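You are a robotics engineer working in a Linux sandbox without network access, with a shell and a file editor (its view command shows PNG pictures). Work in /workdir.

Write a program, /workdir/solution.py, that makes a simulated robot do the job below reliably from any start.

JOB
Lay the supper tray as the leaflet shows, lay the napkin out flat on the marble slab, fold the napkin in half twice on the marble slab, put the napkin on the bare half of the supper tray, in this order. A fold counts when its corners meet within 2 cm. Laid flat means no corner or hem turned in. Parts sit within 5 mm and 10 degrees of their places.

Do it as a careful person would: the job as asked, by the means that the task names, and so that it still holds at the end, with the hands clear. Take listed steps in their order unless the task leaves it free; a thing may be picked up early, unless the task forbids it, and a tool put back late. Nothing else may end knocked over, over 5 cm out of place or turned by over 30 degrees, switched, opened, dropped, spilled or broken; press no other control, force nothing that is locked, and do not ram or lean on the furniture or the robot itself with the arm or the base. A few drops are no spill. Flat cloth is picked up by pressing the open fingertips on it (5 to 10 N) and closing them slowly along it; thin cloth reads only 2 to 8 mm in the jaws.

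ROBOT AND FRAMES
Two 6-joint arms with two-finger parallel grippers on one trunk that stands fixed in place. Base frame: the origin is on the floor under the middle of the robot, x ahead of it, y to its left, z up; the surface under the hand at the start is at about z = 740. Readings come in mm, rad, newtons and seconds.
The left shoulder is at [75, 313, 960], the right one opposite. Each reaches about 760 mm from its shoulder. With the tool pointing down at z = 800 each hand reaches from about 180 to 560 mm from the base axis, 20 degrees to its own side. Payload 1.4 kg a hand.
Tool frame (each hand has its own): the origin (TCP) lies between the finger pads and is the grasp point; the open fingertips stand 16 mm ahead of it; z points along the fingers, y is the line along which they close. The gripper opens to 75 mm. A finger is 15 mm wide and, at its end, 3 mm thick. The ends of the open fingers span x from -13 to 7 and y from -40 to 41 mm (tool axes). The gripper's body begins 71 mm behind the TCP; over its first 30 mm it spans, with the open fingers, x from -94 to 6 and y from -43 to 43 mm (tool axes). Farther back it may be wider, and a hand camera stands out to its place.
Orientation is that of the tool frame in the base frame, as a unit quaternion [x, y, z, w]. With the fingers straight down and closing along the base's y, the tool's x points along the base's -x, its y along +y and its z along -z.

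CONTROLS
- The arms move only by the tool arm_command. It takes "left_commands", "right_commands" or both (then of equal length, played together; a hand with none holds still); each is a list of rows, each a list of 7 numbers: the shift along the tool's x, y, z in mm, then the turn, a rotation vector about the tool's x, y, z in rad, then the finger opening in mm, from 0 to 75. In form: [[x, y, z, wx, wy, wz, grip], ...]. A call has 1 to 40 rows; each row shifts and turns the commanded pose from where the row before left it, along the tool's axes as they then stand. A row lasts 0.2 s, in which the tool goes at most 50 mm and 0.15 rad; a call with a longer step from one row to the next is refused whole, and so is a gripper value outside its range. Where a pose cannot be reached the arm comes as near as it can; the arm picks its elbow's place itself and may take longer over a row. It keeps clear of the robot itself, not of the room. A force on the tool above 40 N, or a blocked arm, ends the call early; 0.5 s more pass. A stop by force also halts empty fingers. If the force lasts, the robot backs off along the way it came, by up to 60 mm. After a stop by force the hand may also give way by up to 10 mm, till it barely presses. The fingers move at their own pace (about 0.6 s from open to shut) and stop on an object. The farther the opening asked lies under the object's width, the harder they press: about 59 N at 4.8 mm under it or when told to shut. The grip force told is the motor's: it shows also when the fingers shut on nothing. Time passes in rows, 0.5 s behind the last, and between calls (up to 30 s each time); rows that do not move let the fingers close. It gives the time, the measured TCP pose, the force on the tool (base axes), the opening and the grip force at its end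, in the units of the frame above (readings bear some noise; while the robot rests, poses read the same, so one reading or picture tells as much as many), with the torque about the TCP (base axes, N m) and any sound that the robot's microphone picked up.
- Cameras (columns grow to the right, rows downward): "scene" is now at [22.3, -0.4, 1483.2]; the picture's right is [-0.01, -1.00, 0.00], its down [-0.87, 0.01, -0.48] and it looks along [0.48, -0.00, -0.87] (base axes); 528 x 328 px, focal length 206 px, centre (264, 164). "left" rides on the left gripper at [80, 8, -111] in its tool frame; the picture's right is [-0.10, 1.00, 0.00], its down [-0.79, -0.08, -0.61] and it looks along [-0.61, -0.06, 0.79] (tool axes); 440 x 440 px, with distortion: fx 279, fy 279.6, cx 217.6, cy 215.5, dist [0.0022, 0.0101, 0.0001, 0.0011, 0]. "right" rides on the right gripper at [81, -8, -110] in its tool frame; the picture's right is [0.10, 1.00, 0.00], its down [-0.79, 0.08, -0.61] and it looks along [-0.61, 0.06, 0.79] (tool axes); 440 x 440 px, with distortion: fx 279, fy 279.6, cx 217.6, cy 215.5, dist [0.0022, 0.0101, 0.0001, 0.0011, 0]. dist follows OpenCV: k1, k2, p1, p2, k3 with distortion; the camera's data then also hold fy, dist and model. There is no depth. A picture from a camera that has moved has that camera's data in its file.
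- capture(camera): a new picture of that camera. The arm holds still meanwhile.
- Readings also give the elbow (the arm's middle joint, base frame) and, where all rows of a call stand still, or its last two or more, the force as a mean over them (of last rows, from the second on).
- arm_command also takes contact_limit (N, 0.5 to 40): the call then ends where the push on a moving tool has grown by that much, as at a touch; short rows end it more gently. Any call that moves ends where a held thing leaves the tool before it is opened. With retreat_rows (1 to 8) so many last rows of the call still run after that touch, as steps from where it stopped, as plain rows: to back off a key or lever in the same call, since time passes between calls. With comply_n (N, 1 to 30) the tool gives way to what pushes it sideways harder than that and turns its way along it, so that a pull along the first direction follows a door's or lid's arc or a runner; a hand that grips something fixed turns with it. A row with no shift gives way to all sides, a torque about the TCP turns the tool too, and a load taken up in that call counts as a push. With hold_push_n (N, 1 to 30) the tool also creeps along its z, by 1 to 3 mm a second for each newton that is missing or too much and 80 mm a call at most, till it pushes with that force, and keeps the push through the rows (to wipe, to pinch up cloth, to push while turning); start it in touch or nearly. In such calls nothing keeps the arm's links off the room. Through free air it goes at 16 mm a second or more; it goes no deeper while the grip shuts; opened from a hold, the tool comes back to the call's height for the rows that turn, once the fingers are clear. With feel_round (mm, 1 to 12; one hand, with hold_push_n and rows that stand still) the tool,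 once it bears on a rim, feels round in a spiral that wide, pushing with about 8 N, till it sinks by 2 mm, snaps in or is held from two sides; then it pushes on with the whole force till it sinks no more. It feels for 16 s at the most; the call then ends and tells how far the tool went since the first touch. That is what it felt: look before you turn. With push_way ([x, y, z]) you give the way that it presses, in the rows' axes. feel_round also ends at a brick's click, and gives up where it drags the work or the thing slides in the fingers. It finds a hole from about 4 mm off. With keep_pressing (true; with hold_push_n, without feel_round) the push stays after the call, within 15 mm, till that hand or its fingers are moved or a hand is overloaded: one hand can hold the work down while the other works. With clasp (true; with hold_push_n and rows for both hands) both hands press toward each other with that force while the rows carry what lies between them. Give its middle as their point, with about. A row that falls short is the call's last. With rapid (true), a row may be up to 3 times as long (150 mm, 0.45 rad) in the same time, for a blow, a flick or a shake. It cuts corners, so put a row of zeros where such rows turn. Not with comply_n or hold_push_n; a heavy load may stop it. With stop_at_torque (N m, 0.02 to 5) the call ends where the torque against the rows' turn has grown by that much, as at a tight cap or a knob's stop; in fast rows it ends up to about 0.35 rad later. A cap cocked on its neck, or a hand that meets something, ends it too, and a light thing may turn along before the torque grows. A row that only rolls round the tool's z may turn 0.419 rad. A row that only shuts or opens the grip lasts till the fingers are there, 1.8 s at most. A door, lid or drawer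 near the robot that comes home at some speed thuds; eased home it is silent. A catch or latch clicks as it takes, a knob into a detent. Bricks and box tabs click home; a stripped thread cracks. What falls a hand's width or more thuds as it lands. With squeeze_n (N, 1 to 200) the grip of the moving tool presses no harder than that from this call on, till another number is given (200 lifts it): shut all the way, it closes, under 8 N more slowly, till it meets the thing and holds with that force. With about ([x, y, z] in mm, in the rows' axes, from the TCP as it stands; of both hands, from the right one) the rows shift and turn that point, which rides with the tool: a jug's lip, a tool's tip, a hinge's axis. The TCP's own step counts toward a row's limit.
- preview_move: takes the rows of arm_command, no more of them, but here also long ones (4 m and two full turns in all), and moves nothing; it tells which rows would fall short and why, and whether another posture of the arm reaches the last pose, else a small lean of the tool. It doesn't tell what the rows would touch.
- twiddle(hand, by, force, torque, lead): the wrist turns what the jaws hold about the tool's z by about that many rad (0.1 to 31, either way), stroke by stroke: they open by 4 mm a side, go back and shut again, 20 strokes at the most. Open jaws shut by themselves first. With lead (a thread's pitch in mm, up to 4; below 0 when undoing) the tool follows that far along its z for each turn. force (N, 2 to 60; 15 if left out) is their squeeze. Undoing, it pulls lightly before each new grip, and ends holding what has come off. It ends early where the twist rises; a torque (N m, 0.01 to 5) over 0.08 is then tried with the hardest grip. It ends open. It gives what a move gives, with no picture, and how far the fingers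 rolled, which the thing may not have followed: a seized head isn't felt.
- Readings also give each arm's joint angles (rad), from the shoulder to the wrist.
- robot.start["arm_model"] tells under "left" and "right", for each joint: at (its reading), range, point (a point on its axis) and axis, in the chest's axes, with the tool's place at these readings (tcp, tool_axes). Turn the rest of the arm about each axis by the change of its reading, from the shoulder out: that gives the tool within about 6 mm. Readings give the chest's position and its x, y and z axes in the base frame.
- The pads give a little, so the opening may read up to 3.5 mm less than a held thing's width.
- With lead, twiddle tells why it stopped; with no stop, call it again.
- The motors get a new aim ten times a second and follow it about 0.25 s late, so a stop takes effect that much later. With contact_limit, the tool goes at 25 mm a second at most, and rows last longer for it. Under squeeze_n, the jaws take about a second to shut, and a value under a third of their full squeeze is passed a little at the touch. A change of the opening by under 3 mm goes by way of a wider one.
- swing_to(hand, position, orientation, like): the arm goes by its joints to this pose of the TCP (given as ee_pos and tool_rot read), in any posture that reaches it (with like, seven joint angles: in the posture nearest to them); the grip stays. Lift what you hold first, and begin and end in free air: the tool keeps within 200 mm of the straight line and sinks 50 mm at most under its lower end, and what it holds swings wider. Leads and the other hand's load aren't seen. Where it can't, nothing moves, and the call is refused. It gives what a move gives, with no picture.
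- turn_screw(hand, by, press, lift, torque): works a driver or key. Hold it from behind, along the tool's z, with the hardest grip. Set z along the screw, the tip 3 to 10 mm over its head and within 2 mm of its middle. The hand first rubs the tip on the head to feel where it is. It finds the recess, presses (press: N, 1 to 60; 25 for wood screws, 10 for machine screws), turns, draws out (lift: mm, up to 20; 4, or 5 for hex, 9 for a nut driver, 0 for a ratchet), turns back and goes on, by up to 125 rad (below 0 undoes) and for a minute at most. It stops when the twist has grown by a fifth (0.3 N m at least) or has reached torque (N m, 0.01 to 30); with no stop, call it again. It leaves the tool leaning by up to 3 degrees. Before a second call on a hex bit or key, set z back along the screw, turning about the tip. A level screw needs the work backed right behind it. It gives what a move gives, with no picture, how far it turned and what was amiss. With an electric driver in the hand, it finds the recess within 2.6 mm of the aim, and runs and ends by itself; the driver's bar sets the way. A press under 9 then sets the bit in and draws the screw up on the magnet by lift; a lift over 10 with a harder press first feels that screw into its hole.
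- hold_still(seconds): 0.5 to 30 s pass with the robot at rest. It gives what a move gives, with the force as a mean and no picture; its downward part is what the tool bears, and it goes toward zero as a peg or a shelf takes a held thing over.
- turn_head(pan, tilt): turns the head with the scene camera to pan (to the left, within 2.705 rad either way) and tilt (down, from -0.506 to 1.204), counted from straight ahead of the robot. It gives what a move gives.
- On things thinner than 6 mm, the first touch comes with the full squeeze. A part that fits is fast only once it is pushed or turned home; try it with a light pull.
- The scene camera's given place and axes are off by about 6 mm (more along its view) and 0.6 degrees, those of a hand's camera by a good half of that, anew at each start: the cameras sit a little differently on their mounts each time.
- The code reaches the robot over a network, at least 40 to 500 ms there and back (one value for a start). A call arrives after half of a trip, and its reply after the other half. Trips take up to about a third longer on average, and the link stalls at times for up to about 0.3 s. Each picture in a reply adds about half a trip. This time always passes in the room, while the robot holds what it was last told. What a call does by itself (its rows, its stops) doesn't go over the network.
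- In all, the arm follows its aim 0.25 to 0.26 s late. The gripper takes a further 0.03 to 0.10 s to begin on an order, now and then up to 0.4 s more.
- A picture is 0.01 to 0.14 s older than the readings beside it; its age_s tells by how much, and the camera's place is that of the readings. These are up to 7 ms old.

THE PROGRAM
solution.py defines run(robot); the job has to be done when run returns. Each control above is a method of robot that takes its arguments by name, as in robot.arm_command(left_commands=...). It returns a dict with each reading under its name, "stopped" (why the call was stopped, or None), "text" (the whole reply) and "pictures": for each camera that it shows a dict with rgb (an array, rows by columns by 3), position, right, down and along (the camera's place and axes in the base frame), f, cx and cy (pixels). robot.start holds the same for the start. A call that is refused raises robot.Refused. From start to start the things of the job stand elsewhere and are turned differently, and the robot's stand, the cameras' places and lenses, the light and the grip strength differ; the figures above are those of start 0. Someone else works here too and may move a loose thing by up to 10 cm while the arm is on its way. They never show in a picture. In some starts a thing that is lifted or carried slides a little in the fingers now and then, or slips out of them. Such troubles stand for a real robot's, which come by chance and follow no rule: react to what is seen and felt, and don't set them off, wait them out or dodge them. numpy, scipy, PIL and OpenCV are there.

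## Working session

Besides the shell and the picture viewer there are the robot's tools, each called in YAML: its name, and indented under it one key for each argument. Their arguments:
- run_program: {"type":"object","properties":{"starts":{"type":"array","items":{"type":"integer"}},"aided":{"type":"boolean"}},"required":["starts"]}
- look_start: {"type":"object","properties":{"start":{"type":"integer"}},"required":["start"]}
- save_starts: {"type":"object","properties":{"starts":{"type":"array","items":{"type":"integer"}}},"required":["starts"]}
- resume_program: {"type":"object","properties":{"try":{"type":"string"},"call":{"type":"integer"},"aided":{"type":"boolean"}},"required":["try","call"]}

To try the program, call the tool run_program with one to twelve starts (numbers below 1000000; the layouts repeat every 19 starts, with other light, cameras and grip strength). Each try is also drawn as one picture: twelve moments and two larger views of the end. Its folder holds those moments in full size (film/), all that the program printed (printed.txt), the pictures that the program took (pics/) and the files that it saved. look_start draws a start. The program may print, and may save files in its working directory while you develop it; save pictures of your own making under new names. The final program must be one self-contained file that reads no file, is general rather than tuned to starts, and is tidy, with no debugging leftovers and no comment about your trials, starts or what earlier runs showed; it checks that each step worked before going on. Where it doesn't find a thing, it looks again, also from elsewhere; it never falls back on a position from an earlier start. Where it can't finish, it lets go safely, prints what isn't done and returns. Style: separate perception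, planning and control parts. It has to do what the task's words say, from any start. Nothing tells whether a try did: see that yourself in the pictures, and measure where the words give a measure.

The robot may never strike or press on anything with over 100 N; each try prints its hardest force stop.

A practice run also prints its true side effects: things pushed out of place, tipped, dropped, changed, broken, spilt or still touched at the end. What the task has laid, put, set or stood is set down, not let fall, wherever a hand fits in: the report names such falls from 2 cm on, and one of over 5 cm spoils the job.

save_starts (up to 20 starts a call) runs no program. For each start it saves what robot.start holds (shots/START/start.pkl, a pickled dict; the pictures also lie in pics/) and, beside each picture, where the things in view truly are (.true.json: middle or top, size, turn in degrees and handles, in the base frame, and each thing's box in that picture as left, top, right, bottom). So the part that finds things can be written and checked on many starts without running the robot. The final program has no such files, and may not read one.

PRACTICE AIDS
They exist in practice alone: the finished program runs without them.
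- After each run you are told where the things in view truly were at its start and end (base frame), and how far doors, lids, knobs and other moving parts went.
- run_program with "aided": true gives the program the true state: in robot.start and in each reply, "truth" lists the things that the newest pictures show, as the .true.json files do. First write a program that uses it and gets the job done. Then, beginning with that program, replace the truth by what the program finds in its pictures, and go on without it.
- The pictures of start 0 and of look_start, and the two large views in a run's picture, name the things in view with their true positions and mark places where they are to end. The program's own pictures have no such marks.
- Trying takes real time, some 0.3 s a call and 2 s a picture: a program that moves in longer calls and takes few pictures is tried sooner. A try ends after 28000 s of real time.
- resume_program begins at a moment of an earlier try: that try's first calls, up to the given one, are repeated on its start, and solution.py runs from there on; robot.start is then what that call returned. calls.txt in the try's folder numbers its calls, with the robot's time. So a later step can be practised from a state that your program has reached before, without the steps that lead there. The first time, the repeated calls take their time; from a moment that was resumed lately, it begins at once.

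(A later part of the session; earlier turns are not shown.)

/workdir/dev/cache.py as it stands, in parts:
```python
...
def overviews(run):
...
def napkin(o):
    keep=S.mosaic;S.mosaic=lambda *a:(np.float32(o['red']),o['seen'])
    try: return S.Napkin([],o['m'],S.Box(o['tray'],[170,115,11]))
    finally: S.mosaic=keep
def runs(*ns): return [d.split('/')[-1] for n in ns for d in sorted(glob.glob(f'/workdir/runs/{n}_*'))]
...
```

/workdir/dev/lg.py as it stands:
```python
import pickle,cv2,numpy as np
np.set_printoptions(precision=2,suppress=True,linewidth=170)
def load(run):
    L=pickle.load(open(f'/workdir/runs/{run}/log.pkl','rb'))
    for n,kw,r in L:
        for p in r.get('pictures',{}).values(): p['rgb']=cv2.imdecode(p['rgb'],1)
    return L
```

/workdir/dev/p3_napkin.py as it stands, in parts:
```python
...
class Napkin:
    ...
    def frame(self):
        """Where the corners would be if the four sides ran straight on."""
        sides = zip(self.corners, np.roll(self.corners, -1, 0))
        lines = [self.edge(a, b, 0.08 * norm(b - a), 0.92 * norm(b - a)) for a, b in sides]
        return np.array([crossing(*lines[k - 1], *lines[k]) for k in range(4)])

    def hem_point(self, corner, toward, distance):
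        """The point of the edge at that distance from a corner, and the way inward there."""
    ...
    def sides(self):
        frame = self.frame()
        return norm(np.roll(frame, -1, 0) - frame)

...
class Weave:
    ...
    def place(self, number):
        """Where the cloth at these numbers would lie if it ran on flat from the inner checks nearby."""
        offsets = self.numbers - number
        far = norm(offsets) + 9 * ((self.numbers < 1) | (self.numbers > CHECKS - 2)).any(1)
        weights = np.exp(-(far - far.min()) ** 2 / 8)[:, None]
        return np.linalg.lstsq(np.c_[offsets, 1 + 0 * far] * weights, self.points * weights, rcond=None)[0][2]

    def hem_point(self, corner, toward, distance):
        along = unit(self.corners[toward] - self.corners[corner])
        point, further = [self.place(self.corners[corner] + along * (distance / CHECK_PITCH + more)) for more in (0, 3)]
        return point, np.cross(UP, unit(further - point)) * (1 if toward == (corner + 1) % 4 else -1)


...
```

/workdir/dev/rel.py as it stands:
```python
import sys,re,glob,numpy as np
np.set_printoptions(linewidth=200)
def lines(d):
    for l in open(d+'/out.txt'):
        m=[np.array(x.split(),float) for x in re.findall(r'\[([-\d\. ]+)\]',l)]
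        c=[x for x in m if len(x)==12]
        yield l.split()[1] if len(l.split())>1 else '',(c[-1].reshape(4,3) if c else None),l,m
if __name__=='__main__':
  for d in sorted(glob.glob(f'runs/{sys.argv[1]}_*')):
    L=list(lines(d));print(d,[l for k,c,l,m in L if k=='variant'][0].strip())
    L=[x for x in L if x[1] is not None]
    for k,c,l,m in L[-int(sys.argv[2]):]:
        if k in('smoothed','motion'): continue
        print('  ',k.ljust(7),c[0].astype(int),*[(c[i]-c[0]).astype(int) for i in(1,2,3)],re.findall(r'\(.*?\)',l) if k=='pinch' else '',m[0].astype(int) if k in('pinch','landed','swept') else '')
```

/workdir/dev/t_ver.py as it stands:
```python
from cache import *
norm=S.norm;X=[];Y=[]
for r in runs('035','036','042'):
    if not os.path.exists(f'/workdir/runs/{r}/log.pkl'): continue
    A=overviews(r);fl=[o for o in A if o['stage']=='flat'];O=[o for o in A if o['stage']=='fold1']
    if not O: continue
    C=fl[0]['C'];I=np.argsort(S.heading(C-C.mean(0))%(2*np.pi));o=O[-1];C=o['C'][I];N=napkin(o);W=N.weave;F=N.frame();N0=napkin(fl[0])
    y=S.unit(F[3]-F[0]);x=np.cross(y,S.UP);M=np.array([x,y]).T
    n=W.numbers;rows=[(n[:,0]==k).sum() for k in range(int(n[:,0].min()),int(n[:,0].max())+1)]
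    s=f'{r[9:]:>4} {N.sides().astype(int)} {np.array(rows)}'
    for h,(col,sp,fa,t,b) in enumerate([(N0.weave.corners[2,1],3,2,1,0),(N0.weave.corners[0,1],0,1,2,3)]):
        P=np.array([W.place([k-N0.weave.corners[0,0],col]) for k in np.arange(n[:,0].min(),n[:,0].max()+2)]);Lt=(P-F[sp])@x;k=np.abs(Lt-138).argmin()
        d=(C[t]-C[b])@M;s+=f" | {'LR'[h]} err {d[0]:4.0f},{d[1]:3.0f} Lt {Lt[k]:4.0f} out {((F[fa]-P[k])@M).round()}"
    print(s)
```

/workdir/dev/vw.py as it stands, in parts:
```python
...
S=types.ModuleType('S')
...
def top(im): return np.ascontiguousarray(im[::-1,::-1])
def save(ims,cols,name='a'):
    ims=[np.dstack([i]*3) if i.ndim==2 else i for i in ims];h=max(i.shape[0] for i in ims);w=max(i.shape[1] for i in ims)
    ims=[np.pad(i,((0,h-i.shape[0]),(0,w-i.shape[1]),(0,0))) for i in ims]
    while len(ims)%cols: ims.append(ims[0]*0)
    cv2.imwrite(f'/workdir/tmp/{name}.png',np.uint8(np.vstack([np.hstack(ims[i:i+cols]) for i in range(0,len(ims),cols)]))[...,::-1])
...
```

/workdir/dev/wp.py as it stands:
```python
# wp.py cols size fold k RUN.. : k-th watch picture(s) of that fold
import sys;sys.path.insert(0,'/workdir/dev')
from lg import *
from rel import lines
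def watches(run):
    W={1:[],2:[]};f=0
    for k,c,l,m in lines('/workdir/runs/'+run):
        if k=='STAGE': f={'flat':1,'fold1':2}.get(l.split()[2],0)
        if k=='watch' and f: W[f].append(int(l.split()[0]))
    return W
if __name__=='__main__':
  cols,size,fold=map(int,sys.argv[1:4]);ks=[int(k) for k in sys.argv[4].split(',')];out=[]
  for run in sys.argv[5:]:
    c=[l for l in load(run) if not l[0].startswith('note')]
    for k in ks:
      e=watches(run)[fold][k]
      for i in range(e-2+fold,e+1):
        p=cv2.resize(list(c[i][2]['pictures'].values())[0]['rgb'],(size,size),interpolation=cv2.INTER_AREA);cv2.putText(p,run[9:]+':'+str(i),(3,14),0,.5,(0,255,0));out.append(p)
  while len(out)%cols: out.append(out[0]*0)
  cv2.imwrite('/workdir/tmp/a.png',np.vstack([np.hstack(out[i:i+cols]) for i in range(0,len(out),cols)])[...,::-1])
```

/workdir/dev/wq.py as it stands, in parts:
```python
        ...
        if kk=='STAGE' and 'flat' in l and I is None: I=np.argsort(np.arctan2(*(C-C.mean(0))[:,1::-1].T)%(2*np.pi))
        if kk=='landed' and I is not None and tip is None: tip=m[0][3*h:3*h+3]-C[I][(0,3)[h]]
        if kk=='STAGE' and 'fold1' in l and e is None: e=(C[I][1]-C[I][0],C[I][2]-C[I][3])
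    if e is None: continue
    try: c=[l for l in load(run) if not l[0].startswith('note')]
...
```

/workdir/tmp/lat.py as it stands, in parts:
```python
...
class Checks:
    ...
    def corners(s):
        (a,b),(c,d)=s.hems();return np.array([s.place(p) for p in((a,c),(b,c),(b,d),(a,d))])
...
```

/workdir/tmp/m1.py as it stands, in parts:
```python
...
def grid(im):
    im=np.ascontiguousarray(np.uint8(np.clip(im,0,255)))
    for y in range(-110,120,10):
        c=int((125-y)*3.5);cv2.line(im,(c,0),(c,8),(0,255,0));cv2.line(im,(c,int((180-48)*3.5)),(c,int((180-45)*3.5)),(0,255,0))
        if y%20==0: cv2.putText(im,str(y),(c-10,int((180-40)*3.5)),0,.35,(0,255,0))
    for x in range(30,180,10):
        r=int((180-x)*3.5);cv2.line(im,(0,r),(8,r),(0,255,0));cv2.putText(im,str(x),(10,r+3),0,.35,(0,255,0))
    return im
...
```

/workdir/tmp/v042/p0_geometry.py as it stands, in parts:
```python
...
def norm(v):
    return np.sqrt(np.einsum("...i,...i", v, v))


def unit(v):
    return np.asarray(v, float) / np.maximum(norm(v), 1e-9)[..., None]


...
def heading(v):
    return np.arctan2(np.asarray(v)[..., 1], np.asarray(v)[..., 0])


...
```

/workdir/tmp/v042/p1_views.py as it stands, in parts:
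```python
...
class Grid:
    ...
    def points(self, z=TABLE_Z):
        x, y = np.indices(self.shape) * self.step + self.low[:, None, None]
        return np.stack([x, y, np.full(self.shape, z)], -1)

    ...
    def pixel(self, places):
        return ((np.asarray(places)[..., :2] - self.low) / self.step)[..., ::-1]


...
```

View /workdir/tmp/a.png

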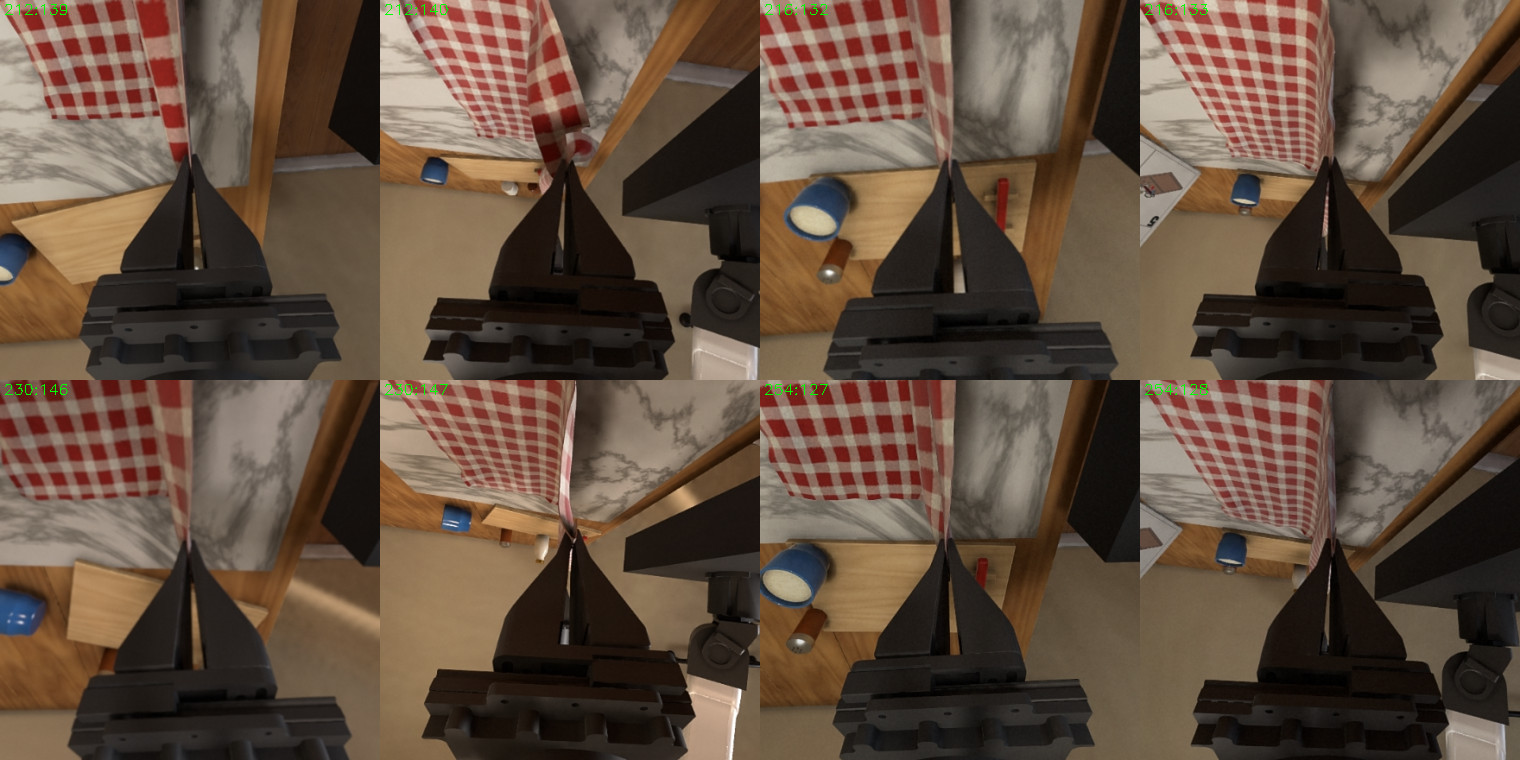

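```bash
cd /workdir/dev; sed -i "s/and tip is None: tip/and tip is None and len(m[0])==6: tip/; s/if e is None: continue/if e is None or tip is None: continue/" wq.py; python3 wq.py 1 0 042 043 044
```

```text
(no output)
```

View /workdir/tmp/a.png

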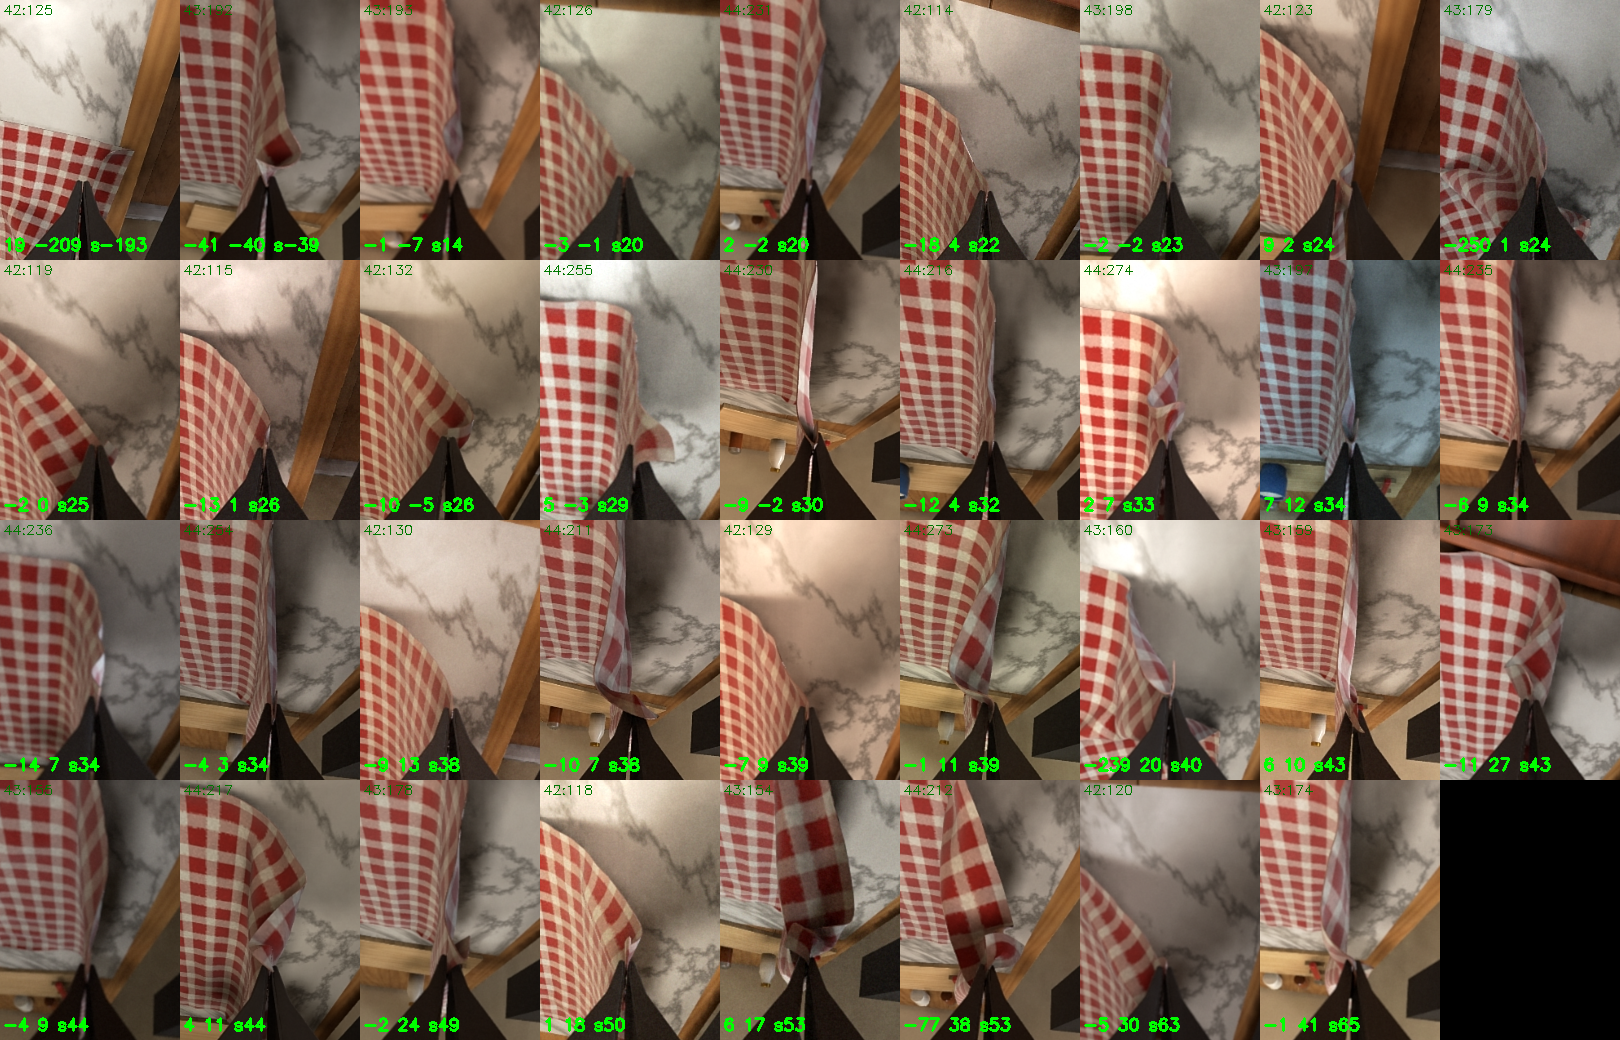

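```bash
cd /workdir/dev; cat > t_drag.py <<'E'
import sys,glob,re,numpy as np
from rel import lines
R=[[],[]]
for n in sys.argv[1:]:
  for d in sorted(glob.glob(f'/workdir/runs/{n}_*')):
    I=None;e=None;tip=None;w=None
    for kk,c,l,m in lines(d):
        if c is not None: C=c
        if kk=='STAGE' and 'flat' in l and I is None: I=np.argsort(np.arctan2(*(C-C.mean(0))[:,1::-1].T)%(2*np.pi));C0=C[I]
        if I is None or e is not None: continue
        if kk=='pinch': p=(C[I],m[0].reshape(-1,3));w=None;info=re.findall(r'\((.*?)\)',l)
        if kk=='watch' and w is None: w=(C[I],m[1].reshape(-1,3))
        if kk=='landed' and len(m[0])==6: tip=(C[I],m[0].reshape(-1,3))
        if kk=='STAGE' and 'fold1' in l: e=C[I]
    if e is None or tip is None: continue
    y=p[1][0]-p[1][1];y[2]=0;y/=np.linalg.norm(y);x=np.array([y[1],-y[0],0])
    y2=tip[0][0]-tip[0][3];y2[2]=0;y2/=np.linalg.norm(y2);x2=np.array([y2[1],-y2[0],0])
    for h,(t,b) in enumerate([(1,0),(2,3)]):
        err=(e[t]-e[b])@x2;s=err-(tip[1][h]-tip[0][b])@x2
        R[h].append((s,f"{d[-12:]} {info[h]:18} s {s:4.0f} err {err:4.0f} F0 {(C0[b]-p[1][h])@x:4.0f} Fp {(p[0][b]-p[1][h])@x:4.0f} Fw {(w[0][b]-p[1][h])@x:4.0f} zw {w[1][h][2]:4.0f} slid {(tip[0][b]-w[0][b])@x:3.0f} ins {abs((C0[t]-p[1][h])@y):3.0f} bite {(p[1][h]-C0[t])@x:3.0f} z {C0[t][2]:3.0f} len {(C0[b]-C0[t])@x:4.0f}"))
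for r in R:
    for s,o in sorted(r): print(o)
    print()
E
python3 t_drag.py 043 044
```

```text
043_start179 8.6, 91, -19       s -219 err -237 F0  259 Fp  261 Fw  204 zw  127 slid  -0 ins   7 bite  16 z  16 len  275
043_start160 8.4, 89, -14       s -213 err -227 F0  262 Fp  261 Fw  205 zw  126 slid  -2 ins  11 bite  14 z  18 len  276
044_start212 1.5, 88, 0         s  -51 err  -77 F0  248 Fp  250 Fw  153 zw  125 slid   5 ins  19 bite  25 z  15 len  272
044_start236 1.7, -88, 0        s   17 err  -15 F0  264 Fp  262 Fw  192 zw  122 slid  22 ins  16 bite   6 z  15 len  270
043_start155 1.8, 91, 0         s   18 err   -4 F0  274 Fp  267 Fw  178 zw  125 slid  18 ins   2 bite   8 z   1 len  282
044_start216 1.5, 86, 0         s   18 err  -13 F0  268 Fp  266 Fw  181 zw  125 slid   4 ins  16 bite   7 z  15 len  275
044_start273 1.5, 93, 0         s   20 err   -1 F0  261 Fp  255 Fw  179 zw  123 slid  -1 ins  11 bite  20 z  13 len  280
044_start230 1.5, 99, 0         s   20 err   -8 F0  268 Fp  268 Fw  184 zw  123 slid   4 ins   3 bite  11 z  16 len  280
044_start211 1.8, 93, 0         s   21 err  -10 F0  262 Fp  266 Fw  182 zw  124 slid   7 ins  13 bite  12 z  15 len  274
044_start235 1.7, 90, 0         s   22 err   -7 F0  259 Fp  255 Fw  173 zw  125 slid   9 ins  17 bite   9 z  15 len  268
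043_start198 1.6, -87, 0        s   24 err   -2 F0  258 Fp  259 Fw  186 zw  126 slid  26 ins  17 bite  16 z  15 len  274
043_start173 1.6, 97, 0         s   24 err  -13 F0  260 Fp  265 Fw  177 zw  124 slid  33 ins  10 bite  14 z  16 len  273
044_start254 1.9, 93, 0         s   25 err   -4 F0  263 Fp  253 Fw  175 zw  123 slid   7 ins  17 bite  12 z  17 len  275
043_start174 1.8, 94, 0         s   26 err   -3 F0  257 Fp  258 Fw  161 zw  124 slid  30 ins  17 bite  28 z  13 len  285
043_start159 1.8, 93, 0         s   28 err    6 F0  253 Fp  256 Fw  171 zw  124 slid  10 ins  13 bite  31 z  13 len  285
044_start231 1.5, 90, 0         s   28 err    2 F0  258 Fp  246 Fw  167 zw  126 slid   9 ins  17 bite  15 z  15 len  273
043_start178 1.8, 93, 0         s   29 err   -4 F0  259 Fp  257 Fw  176 zw  126 slid  26 ins  13 bite  25 z  13 len  285
043_start193 1.9, 86, 0         s   30 err    1 F0  227 Fp  254 Fw  167 zw  124 slid  36 ins   5 bite  57 z   1 len  285
044_start217 1.6, -87, 0        s   30 err    4 F0  263 Fp  247 Fw  176 zw  125 slid   8 ins  12 bite  13 z  15 len  275
044_start255 1.9, -88, 5        s   31 err    5 F0  259 Fp  251 Fw  177 zw  127 slid   4 ins  11 bite  19 z  18 len  277
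044_start274 1.6, -88, 5        s   32 err    2 F0  264 Fp  254 Fw  184 zw  125 slid  10 ins  20 bite  15 z  16 len  279
043_start154 1.7, 95, 0         s   35 err    6 F0  267 Fp  265 Fw  175 zw  124 slid   3 ins   4 bite   6 z  16 len  273
043_start197 1.7, 82, 0         s   35 err    7 F0  225 Fp  254 Fw  174 zw  123 slid   9 ins   8 bite  49 z  15 len  275
043_start192 1.8, 88, 0         s  230 err  212 F0  206 Fp  248 Fw  166 zw  126 slid  17 ins   2 bite  70 z  12 len  276

043_start193 1.4, 86, 29        s   19 err   -6 F0  223 Fp  262 Fw  185 zw  129 slid -16 ins  36 bite  48 z   3 len  271
044_start231 1.8, 91, 34        s   21 err   -2 F0  259 Fp  250 Fw  161 zw  128 slid  -5 ins  19 bite  16 z   1 len  275
043_start198 1.6, 91, 14        s   25 err   -1 F0  256 Fp  254 Fw  180 zw  127 slid  -4 ins  27 bite  29 z   7 len  284
043_start179 1.9, 89, 0         s   27 err   -1 F0  260 Fp  256 Fw  175 zw  126 slid   0 ins  34 bite  29 z   1 len  289
044_start230 1.8, 97, 44        s   29 err   -1 F0  258 Fp  263 Fw  172 zw  129 slid   0 ins  48 bite  24 z   1 len  283
044_start255 1.6, 94, 9         s   29 err   -3 F0  253 Fp  250 Fw  169 zw  127 slid   1 ins  26 bite  21 z   1 len  274
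044_start216 1.8, 94, 29        s   33 err    4 F0  249 Fp  249 Fw  166 zw  128 slid  -1 ins  20 bite  22 z   5 len  271
044_start254 1.7, 91, 34        s   34 err    3 F0  271 Fp  262 Fw  175 zw  128 slid   0 ins  19 bite  21 z   1 len  291
044_start274 1.8, 89, 5         s   35 err    7 F0  262 Fp  252 Fw  170 zw  127 slid  -1 ins  29 bite  20 z   1 len  282
044_start235 2.0, 90, 34        s   35 err    9 F0  262 Fp  255 Fw  167 zw  131 slid  -3 ins  25 bite  15 z  17 len  277
044_start236 1.7, 88, 15        s   37 err    6 F0  264 Fp  258 Fw  180 zw  128 slid  -8 ins  25 bite  11 z   4 len  275
043_start192 2.0, 86, 29        s   38 err  206 F0  266 Fp    7 Fw   14 zw  130 slid 145 ins  27 bite   4 z   1 len  270
044_start211 1.7, 92, 40        s   38 err    7 F0  264 Fp  259 Fw  166 zw  132 slid  -0 ins  34 bite  19 z   2 len  283
043_start197 2.0, 84, 30        s   39 err   13 F0  214 Fp  249 Fw  164 zw  128 slid  -1 ins  37 bite  54 z   8 len  267
044_start273 1.8, 91, 39        s   40 err   11 F0  268 Fp  252 Fw  155 zw  128 slid   1 ins  26 bite  15 z   2 len  283
043_start160 1.9, 88, 0         s   41 err   17 F0  261 Fp  252 Fw  186 zw  127 slid   0 ins  31 bite  12 z   1 len  273
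043_start159 1.8, 92, 40        s   43 err   10 F0  262 Fp  262 Fw  175 zw  128 slid  -6 ins  22 bite  24 z  18 len  285
044_start217 1.8, 91, 15        s   45 err   11 F0  272 Fp  256 Fw  167 zw  127 slid  -0 ins  32 bite  15 z   1 len  287
043_start173 1.9, 97, 5         s   47 err   25 F0  252 Fp  243 Fw  155 zw  126 slid -13 ins  31 bite  23 z   5 len  276
043_start155 1.8, 91, 35        s   47 err    9 F0  269 Fp  263 Fw  173 zw  129 slid -13 ins  26 bite  15 z  12 len  284
043_start178 1.9, 93, 39        s   51 err   23 F0  259 Fp  253 Fw  167 zw  127 slid  -6 ins  29 bite  25 z   1 len  283
044_start212 1.5, 88, 35        s   52 err   36 F0  237 Fp  244 Fw  150 zw  132 slid  -1 ins  30 bite  34 z  12 len  272
043_start154 2.0, 95, 45        s   53 err   19 F0  273 Fp  265 Fw  166 zw  131 slid   5 ins  38 bite  18 z   1 len  291
043_start174 1.7, 94, 40        s   67 err   39 F0  258 Fp  253 Fw  160 zw  130 slid -13 ins  16 bite  23 z  20 len  281
```

```bash
cd /workdir/dev; sed -i "s/runs('035','036','042')/runs(*sys.argv[1:])/; s/o=O\[-1\]/o=O[0]/" t_ver.py; time python3 t_ver.py 042 043 044; cat vw.py | head -40; grep -n "def plan_view" -A32 p4_planning.py
```

```text
 114 [146 296 146 289] [13 13 13 13 13 13  6] | L err  -18, 12 Lt  132 out [14. -3.] | R err    4,  5 Lt  144 out [ 2. -4.]
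 115 [148 288 146 294] [13 13 13 13 13 13  9] | L err  -13,  8 Lt  130 out [17. -1.] | R err    1,  0 Lt  143 out [ 6. -0.]
 118 [138 288 139 289] [11 12 12 12 12 12] | L err    1, 10 Lt  142 out [-3. -2.] | R err   18, 10 Lt  149 out [-11.  -5.]
 119 [139 298 144 291] [ 2 12 12 13 13 12 13] | L err   -2,  6 Lt  146 out [-2.  3.] | R err   -0, 10 Lt  145 out [-6. -9.]
 120 [149 292 133 289] [ 5 12 12 13 13 10 12] | L err   -5, 10 Lt  141 out [-8.  0.] | R err   29, 19 Lt  142 out [  8. -17.]
 123 [141 288 138 293] [12 12 12 13 13 12] | L err   10, -8 Lt  145 out [-6.  1.] | R err    2, -6 Lt  146 out [-4.  2.]
 125 [292 322  46 268] [1] | L err   29,  1 Lt   50 out [-22. 440.] | R err -219,-93 Lt   37 out [238. 403.]
 126 [151 286 142 295] [13 13 13 13 13 13  5] | L err   -3,  3 Lt  140 out [ 2. -3.] | R err   -2,  6 Lt  145 out [7. 2.]
 129 [140 294 144 296] [13 13 12 13 12 12] | L err   -8, 12 Lt  140 out [ 4. -2.] | R err    8,  9 Lt  148 out [-7. -3.]
 130 [139 296 145 291] [12 12 13 13 13 12] | L err   -8, 15 Lt  143 out [2. 1.] | R err   14,  9 Lt  144 out [-4. -6.]
 132 [146 289 143 300] [12 13 13 13 13 13  9] | L err  -10,  1 Lt  132 out [12. -1.] | R err   -5, -3 Lt  140 out [6. 4.]
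 154 [144 281 139 290] [ 4 12 12 13 12 12 11] | L err    6,  6 Lt  144 out [-5. -2.] | R err   18, 28 Lt  133 out [11. -5.]
 155 [142 291 144 292] [13 13 13 13 13 13] | L err   -4,  1 Lt  146 out [-2. -1.] | R err    9, -1 Lt  146 out [-4.  2.]
 159 [137 286 148 296] [13 13 13 13 13 12] | L err    6, -0 Lt  149 out [-1.  2.] | R err   10,  3 Lt  144 out [-7.  1.]
 160 [ 76 325 296 238] [1] | L err -264, 68 Lt  -98 out [383. -32.] | R err   36,  9 Lt -257 out [ 301. -335.]
 173 [139 297 144 292] [ 2 13 12 13 13 12 13  2] | L err  -11, 21 Lt  134 out [11. -3.] | R err   27, 18 Lt  146 out [ -6. -17.]
 174 [156 296 133 296] [ 5 13 12 14 14 13 13] | L err   -1, 19 Lt  139 out [-6. -2.] | R err   41, 18 Lt  137 out [ 19. -12.]
 178 [149 291 135 296] [ 3 12 12 12 12 12 12] | L err   -2, 18 Lt  139 out [-4. -2.] | R err   24, 12 Lt  130 out [19. -7.]
 179 [ 36 316 328 283] [2] | L err -246,119 Lt   28 out [262. -36.] | R err   16, 12 Lt  -71 out [89. 56.]
 192 [144 284 147 295] [13 13 13 13 13 13] | L err   -2,-289 Lt  147 out [ 1. -2.] | R err   -2,-281 Lt  128 out [17. -2.]
 193 [146 287 139 296] [12 12 13 13 13 13] | L err    1,-11 Lt  142 out [-3.  3.] | R err   -5, -8 Lt  135 out [12.  2.]
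 197 [140 285 140 296] [12 13 13 12 12 12] | L err    7, -2 Lt  146 out [-6. -4.] | R err   13, -3 Lt  144 out [-3.  2.]
 198 [149 295 147 291] [12 12 13 13 13 13] | L err   -2,  3 Lt  143 out [5. 3.] | R err   -1, -8 Lt  137 out [12.  0.]
 211 [139 289 145 291] [12 12 13 13 13 13] | L err  -10,  5 Lt  136 out [ 9. -1.] | R err    7,  6 Lt  146 out [-7. -6.]
 212 [132 282 129 296] [ 1  9  9  7  9 17  7] | L err  -77,  3 Lt  131 out [ -2. -21.] | R err   38, 33 Lt  141 out [ -8. -21.]
 216 [142 296 149 290] [13 12 13 12 12 12] | L err  -13,  6 Lt  131 out [18.  4.] | R err    4,  4 Lt  148 out [-5. -0.]
 217 [136 288 140 291] [12 12 12 12 12 12] | L err    4, -2 Lt  142 out [-2. -0.] | R err   11,  5 Lt  143 out [-7. -2.]
 230 [142 286 143 291] [12 12 12 12 12 12] | L err   -7, 13 Lt  145 out [-2. -2.] | R err   -0, 11 Lt  147 out [-5.  1.]
 231 [144 293 141 294] [12 13 12 13 13 13] | L err    2,  4 Lt  143 out [-1.  0.] | R err   -2,  1 Lt  145 out [0. 1.]
 235 [141 290 145 292] [13 12 12 12 13 13] | L err   -7, 10 Lt  135 out [10.  2.] | R err    9,  2 Lt  147 out [-6.  2.]
 236 [141 290 150 295] [13 13 13 13 13 12  4] | L err  -15, 10 Lt  133 out [18. -1.] | R err    7,  5 Lt  145 out [-3. -2.]
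 254 [143 287 144 295] [12 12 13 13 13 13] | L err   -4, 13 Lt  140 out [ 4. -1.] | R err    3,  6 Lt  147 out [-4.  3.]
 255 [144 291 136 291] [12 12 13 13 13 13] | L err    5, -5 Lt  140 out [-4. -0.] | R err   -3, -1 Lt  143 out [2. 2.]
 273 [138 287 144 292] [12 12 13 13 13 13] | L err   -1,  4 Lt  139 out [6. 1.] | R err   11,  3 Lt  143 out [-4.  2.]
 274 [138 286 142 295] [12 12 13 13 13 13] | L err    2,  1 Lt  143 out [-1.  0.] | R err    7,  2 Lt  146 out [-8.  1.]
# offline: calibrated Views of a run
import sys,pickle,importlib,types;sys.path.insert(0,'/workdir/dev')
from lg import *
import glob,os
S=types.ModuleType('S')
exec(compile(''.join(open(f).read() for f in sorted(glob.glob('/workdir/dev/p[0-9]*.py'))),'S','exec'),S.__dict__)
S.P=lambda *a:print(*a,end=' ')
def views(run,base=None):
    L=load(run);B=load(base) if base else L
    M={s:S.ArmModel(B[0][2],s) for s in('left','right')};er=[kw for n,kw,r in B if n=='note:models'][-1]
    old=len(er['left']['errors'])<22
    for s in M: M[s].errors=M[s].errors if old else er[s]['errors']
    V={};i=-1;T={}
    for n,kw,r in L:
        if n.startswith('note'): continue
        i+=1;T={**T,**{t['name']:t for t in r.get('truth') or []}}
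        if n=='capture' and kw['camera']!='scene':
            s=kw['camera'];v=V[i]=S.View(r['pictures'][s],M[s],np.array(last[s+'_joint angles'])[S.JOINTS],last[s+'_opening']);v.truth=T
        elif 'left_joint angles' in r: last=r
    for s in M: M[s].white=S.find_white([V[k] for k in V if k<=37 and V[k].model.side==s])
    cf=f'/workdir/tmp/e_{run}.pkl'
    if old and os.path.exists(cf):
        for s,e in pickle.load(open(cf,'rb')).items(): M[s].errors=e
        for w in V.values(): w.locate()
    elif old:
        W=[V[k] for k in V if k<=37];cal=S.Calibration(M.values())
        for w in W: cal.add(w)
        for m in M.values(): cal.tips[m.side]=S.find_fingertips([w for w in W if w.model is m and w.opening>70])
        cal.solve();tb=S.Table(W);cal.decks=[tb.board,S.Box(tb.tray.middle-[0,0,7],[160,105,4],tb.tray.axes)];cal.solve((2,1.2,.8,.6,.6,.6))
        for w in V.values(): w.locate()
        pickle.dump({s:M[s].errors for s in M},open(cf,'wb'))
    return V
def top(im): return np.ascontiguousarray(im[::-1,::-1])
def save(ims,cols,name='a'):
    ims=[np.dstack([i]*3) if i.ndim==2 else i for i in ims];h=max(i.shape[0] for i in ims);w=max(i.shape[1] for i in ims)
    ims=[np.pad(i,((0,h-i.shape[0]),(0,w-i.shape[1]),(0,0))) for i in ims]
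    while len(ims)%cols: ims.append(ims[0]*0)
    cv2.imwrite(f'/workdir/tmp/{name}.png',np.uint8(np.vstack([np.hstack(ims[i:i+cols]) for i in range(0,len(ims),cols)]))[...,::-1])
def looks(run):
    """(call, views, middle, true corners) of each overview; cached"""
109:def plan_view(example, now, points, unseen, distance, room):
110-    """Motor angles, best first, from which the camera sees many of the unseen points steeply, and what each sees."""
111-    model, middle = example.model, points[unseen].mean(0)
112-    yaw, tilt, aside, far, row = combinations(np.radians(np.arange(0, 360, 20.0)), np.radians(np.arange(-30, 46, 15.0)),
113-                                              [-0.4, 0, 0.4], distance * np.array([0.85, 1, 1.2]), [-0.45, -0.25])
114-    offset, mount = model.mount()
115-    axes = about(way(yaw), aside) @ tool_axes(yaw, tilt)
116-    rays = apply(axes @ mount, unit(np.c_[0 * row, row, 1 + 0 * row]))
117-    q, good = model.solve(middle - far[:, None] * rays - axes @ offset, axes)
118-    q, far = q[good], far[good]
119-    place, axes = model.camera(q)
120-    rays = points - place[:, None]
121-    steep = -rays[..., 2] / norm(rays)
122-    frame = np.pad(example.free(14)[14:-14, 14:-14], 14)
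123-    sees = (sample(frame, example.pixels(rays @ axes)) > 0) & (steep > 0.55)
124-    merit = (sees * steep)[:, unseen].mean(1) + 0.2 * (sees * steep).mean(1)
125-    order = np.argsort(0.07 * np.abs(q - now).max(1) + 0.2 * np.abs(far / distance - 1) - merit)[:300]
126-    order = order[room(q[order]) > 14]
127-    return q[order], sees[order]
real	0m10.529s
user	0m10.442s
sys	0m0.601s
```

```bash
cd /workdir/dev; cat > t_ver2.py <<'E'
from cache import *
norm=S.norm
for r in runs(*sys.argv[1:]):
    if not os.path.exists(f'/workdir/runs/{r}/log.pkl'): continue
    A=overviews(r);fl=[o for o in A if o['stage']=='flat'];s=f'{r[9:]:>4}'
    for st in('ironed','tray'):
        O=[o for o in A if o['stage']==st]
        if not O: continue
        C=fl[-1]['C'];I=np.argsort(S.heading(C-C.mean(0))%(2*np.pi));o=O[-1];C=o['C'][I];N=napkin(o);W=N.weave;F=N.frame();N0=napkin(fl[-1])
        y=S.unit(F[3]-F[0]+F[2]-F[1]);x=np.cross(y,S.UP);M=np.array([x,y]).T
        far,right=N0.weave.corners[1]
        K=np.array([[a+far%1,b+(-right)%1] for a in range(-14,20) for b in range(-14,20)])
        num=lambda p:np.linalg.lstsq(np.c_[W.points[:,:2]-p[:2],np.ones(len(W.points))],W.numbers,rcond=None)[0][2]
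        w=num(F.mean(0))+2.95;k=K[norm(K-w).argmin()];P=W.place(k)
        c=(C-C[3])@M;e=[((N.hem_point(2,t,25)[0]-W.place(k-np.roll([0,25/23.3],a)))@M)[a] for a,t in((0,1),(1,3))]
        s+=f" | {N.sides().astype(int)} true {c[:3].max(0).round().astype(int)} z{C[3,2]-C[0,2]:.0f} seen {np.round(e).astype(int)} ctr {((k-num(F[0]))*23.3).round().astype(int)}".ljust(76)
    print(s)
E
python3 t_ver2.py 042 043 044
```

```text
 114 | [151 151 152 141] true [52 78] z26 seen [ 1 14] ctr [151 148]             | [142 149 147 138] true [46 87] z31 seen [-15  10] ctr [142 131]          
 115 | [149 146 159 147] true [-8 10] z0 seen [0 0] ctr [149 145]                | [138 130 157 135] true [-8 10] z0 seen [-3 -7] ctr [141 136]             
 118 | [142 138 142 148] true [14 -2] z12 seen [8 0] ctr [145 142]               | [136 128 133 112] true [11  0] z10 seen [-1 -8] ctr [143 135]            
 119 | [144 150 149 140] true [9 3] z4 seen [7 5] ctr [145 142]                  | [133 140 134 131] true [ 8 13] z4 seen [0 6] ctr [143 130]               
 120 | [147 141 160 154] true [32  4] z12 seen [24  3] ctr [145 144]             | [119 154 160 118] true [28  9] z10 seen [16  8] ctr [118 136]            
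 123 | [144 141 145 149] true [73 85] z13 seen [439 450] ctr [69 82]             | [138 137 126 136] true [67 99] z6 seen [6 7] ctr [145 140]               
 125 | [222 118 127 187] true [3 9] z-17 seen [352 503] ctr [82 82]             
 126 | [150 148 146 140] true [-1  3] z1 seen [0 1] ctr [150 142]                | [131 139 141 130] true [-2 12] z4 seen [-1  4] ctr [139 134]             
 129 | [143 152 146 142] true [10 20] z5 seen [ 7 24] ctr [148 144]              | [137 155 138 135] true [ 5 18] z5 seen [ 4 15] ctr [146 136]             
 130 | [141 150 158 142] true [23  8] z4 seen [18 11] ctr [148 135]              | [129 151 164 124] true [19 12] z4 seen [14  5] ctr [142 130]             
 132 | [149 144 143 146] true [6 2] z7 seen [1 2] ctr [150 142]                  | [132 147 141 144] true [ 9 17] z3 seen [ 3 14] ctr [141 132]             
 154
 155 | [146 157 153 149] true [-4 14] z15 seen [ 1 10] ctr [147 149]             | [135 144 140 125] true [-5 14] z14 seen [-1  8] ctr [141 140]            
 159 | [146 144 142 144] true [3 9] z12 seen [2 4] ctr [147 144]                 | [132 132 141 122] true [-1  9] z12 seen [ 0 -8] ctr [139 132]            
 160 | [143 145 148 146] true [16 -1] z8 seen [17  3] ctr [142 141]              | [129 138 150 136] true [10  1] z10 seen [11 -1] ctr [130 137]            
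 173 | [147 156 145 145] true [16 25] z4 seen [ 7 19] ctr [145 132]              | [145 161 146 145] true [15 30] z3 seen [  9 -17] ctr [145 149]           
 174 | [146 152 150 145] true [29 11] z6 seen [26  8] ctr [138 142]              | [126 150 123 144] true [31 15] z6 seen [-10   9] ctr [149 130]           
 178 | [147 155 146 143] true [16 16] z6 seen [11 12] ctr [151 139]              | [132 159 143 123] true [17 15] z11 seen [ 6 11] ctr [137 129]            
 179
 192 | [176 229 138 141] true [-23 197] z1 seen [-5 30] ctr [142 151]            | [149 210 120 147] true [-26 184] z4 seen [317 -13] ctr [92 82]           
 193
 197 | [148 142 151 147] true [10  3] z13 seen [ 6 -1] ctr [147 147]             | [136 128 136 121] true [7 4] z13 seen [ -1 -11] ctr [144 130]            
 198 | [151 163 142 143] true [ 3 21] z0 seen [ 1 13] ctr [152 147]              | [142 160 156 128] true [ 3 26] z0 seen [-10  10] ctr [139 134]           
 211 | [147 140 144 153] true [18 23] z3 seen [3 7] ctr [147 143]                | [147 128 124 134] true [12 15] z3 seen [-14  -5] ctr [140 134]           
 212
 216 | [148 157 145 139] true [ 8 21] z0 seen [ 3 11] ctr [148 139]              | [140 153 138 131] true [ 9 27] z0 seen [ 0 11] ctr [141 134]             
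 217 | [148 143 142 140] true [7 3] z8 seen [1 6] ctr [148 138]                  | [140 117 136 145] true [4 9] z7 seen [-1 -6] ctr [146 133]               
 230 | [146 150 144 142] true [5 7] z4 seen [7 8] ctr [149 144]                  | [144 127 135 126] true [4 9] z4 seen [-3 -7] ctr [144 133]               
 231 | [152 144 140 150] true [5 5] z1 seen [2 5] ctr [152 144]                  | [146 140 134 130] true [5 9] z2 seen [-2  0] ctr [144 136]               
 235 | [149 144 150 146] true [12  7] z18 seen [6 0] ctr [150 144]               | [141 124 149 122] true [9 6] z18 seen [  2 -11] ctr [144 132]            
 236 | [151 145 158 145] true [21  3] z4 seen [16 -1] ctr [151 135]              | [149 123 153 149] true [21  7] z4 seen [15 -6] ctr [147 128]             
 254 | [149 144 143 143] true [0 5] z1 seen [1 0] ctr [149 141]                  | [130 133 138 120] true [-1  6] z2 seen [15 -6] ctr [140 131]             
 255 | [151 162 155 139] true [-7 39] z-1 seen [-11  13] ctr [145 156]           | [142 142 136 157] true [-6 45] z-1 seen [-16  16] ctr [134 155]          
 273 | [148 143 142 142] true [8 5] z8 seen [2 1] ctr [150 138]                  | [134 147 140 135] true [ 6 21] z5 seen [-3 16] ctr [140 133]             
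 274 | [147 144 144 142] true [7 4] z3 seen [2 1] ctr [147 139]                  | [139 122 144 142] true [8 9] z3 seen [-2 -6] ctr [142 130]               
```

```bash
cd /workdir/dev; grep -n "redness" -B1 -A6 p1_views.py | head -70; grep -n "def disc" -A4 p*.py; cat > /tmp/a.py <<'E'
import sys;sys.path.insert(0,'/workdir/dev')
from cache import *
ims=[]
for r in runs('044')[:8]:
    O=[o for o in overviews(r) if o['stage']=='tray']
    if not O: continue
    o=O[-1];red=np.float32(o['red'])[130:390,130:390];print(r,np.percentile(red[225:232,60:200],[10,50,90]).round(2),np.percentile(red[40:215,35:45],[10,50,90]).round(2),np.percentile(red[90:170,90:170],[10,30,50,65,85]).round(2))
    N=napkin(o);im=cv2.applyColorMap(np.uint8(np.clip(red*280+30,0,255)),cv2.COLORMAP_JET)[...,::-1].copy()
    for p in N.grid.pixel(N.outline).round().astype(int)-130: im[p[1]%260,p[0]%260]=0
    ims.append(cv2.resize(top(im),None,fx=1.4,fy=1.4))
save(ims,4)
E
python3 /tmp/a.py
```

```text
43-
44:    # warmth = log(R / B) and redness = log(R B / G^2) beside those of the marble, and the spread of each
45-    COLOURS = {"white": (0.04, -0.02, 0.13, 0.05), "pale": (0.44, -0.11, 0.09, 0.045), "wood": (0.77, -0.16, 0.1, 0.05),
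46-               "tray": (0.8, 0.18, 0.14, 0.055), "brown": (1.3, 0, 0.19, 0.12), "red": (1.25, 0.9, 0.3, 0.2),
47-               "gold": (1.55, -0.95, 0.35, 0.22), "blue": (-0.75, 0.05, 0.3, 0.15)}
48-
49-    def __init__(self, picture, model, q, opening):
50-        self.rgb = np.ascontiguousarray(picture["rgb"])
--
57-        logs = np.log(blur(self.rgb, 0.7) + 6)
58:        self.warmth, self.redness = logs @ np.float32([1, 0, -1]), logs @ np.float32([1, -2, 1])
59-
60-    def locate(self):
61-        self.tool = self.model.pose(self.q + self.slack)
62-        self.place, self.axes = self.model.camera(self.q + self.slack)
63-
64-    def shift(self, offset):
--
91-        """For each colour, how likely each pixel is of it."""
92:        warmth, redness = self.warmth - self.model.white[0], self.redness - self.model.white[1]
93:        odds = np.float32([(1 + ((warmth - w) / dw) ** 2 / 4 + ((redness - r) / dr) ** 2 / 4) ** -3
94-                           for w, r, dw, dr in self.COLOURS.values()])
95-        shares = dict(zip(self.COLOURS, odds / odds.sum(0)))
96-        lit = np.clip(blur(self.rgb[..., 1], 0.7) / 30 - 1, 0, 1)
97-        shares["blue"] += 0.5 * (1 - lit) * shares["white"]
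98-        shares["white"] *= lit
99-        shares["glossy"] = shares["white"] + 0.6 * shares["pale"] + 0.3 * shares["wood"]     # it mirrors the wood
--
128-def find_white(views):
129:    """Warmth and redness that the marble has for this camera."""
130:    tints = np.concatenate([np.dstack([v.warmth, v.redness])[(v.clear > 0) & (v.rgb[..., 1] > 100)] for v in views])
131-    white = np.array([0.17, -0.03])
132-    for width in (0.2, 0.12, 0.08):
133-        white = np.median(tints[(np.abs(tints - white) < width).all(1)], 0)
134-    return np.float32(white)
135-
136-
p1_views.py:33:def disc(radius):
p1_views.py-34-    return cv2.getStructuringElement(cv2.MORPH_ELLIPSE, (2 * int(radius) + 1,) * 2)
p1_views.py-35-
p1_views.py-36-
p1_views.py-37-def blur(image, sigma):
044_start211 [0.22 0.23 0.25] [0.2  0.21 0.23] [0.04 0.17 0.22 0.4  0.96]
044_start216 [0.12 0.17 0.21] [0.12 0.14 0.17] [-0.02  0.12  0.17  0.36  0.97]
044_start217 [0.11 0.13 0.15] [0.08 0.11 0.13] [-0.05  0.09  0.14  0.3   0.85]
044_start230 [0.2  0.21 0.24] [0.18 0.2  0.21] [0.03 0.16 0.23 0.46 1.04]
044_start231 [0.13 0.18 0.24] [0.14 0.16 0.18] [-0.01  0.13  0.18  0.4   1.02]
044_start235 [0.22 0.23 0.25] [0.21 0.22 0.23] [0.09 0.2  0.29 0.52 1.01]
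044_start236 [0.2  0.23 0.27] [0.18 0.2  0.23] [0.05 0.18 0.23 0.45 1.08]
```

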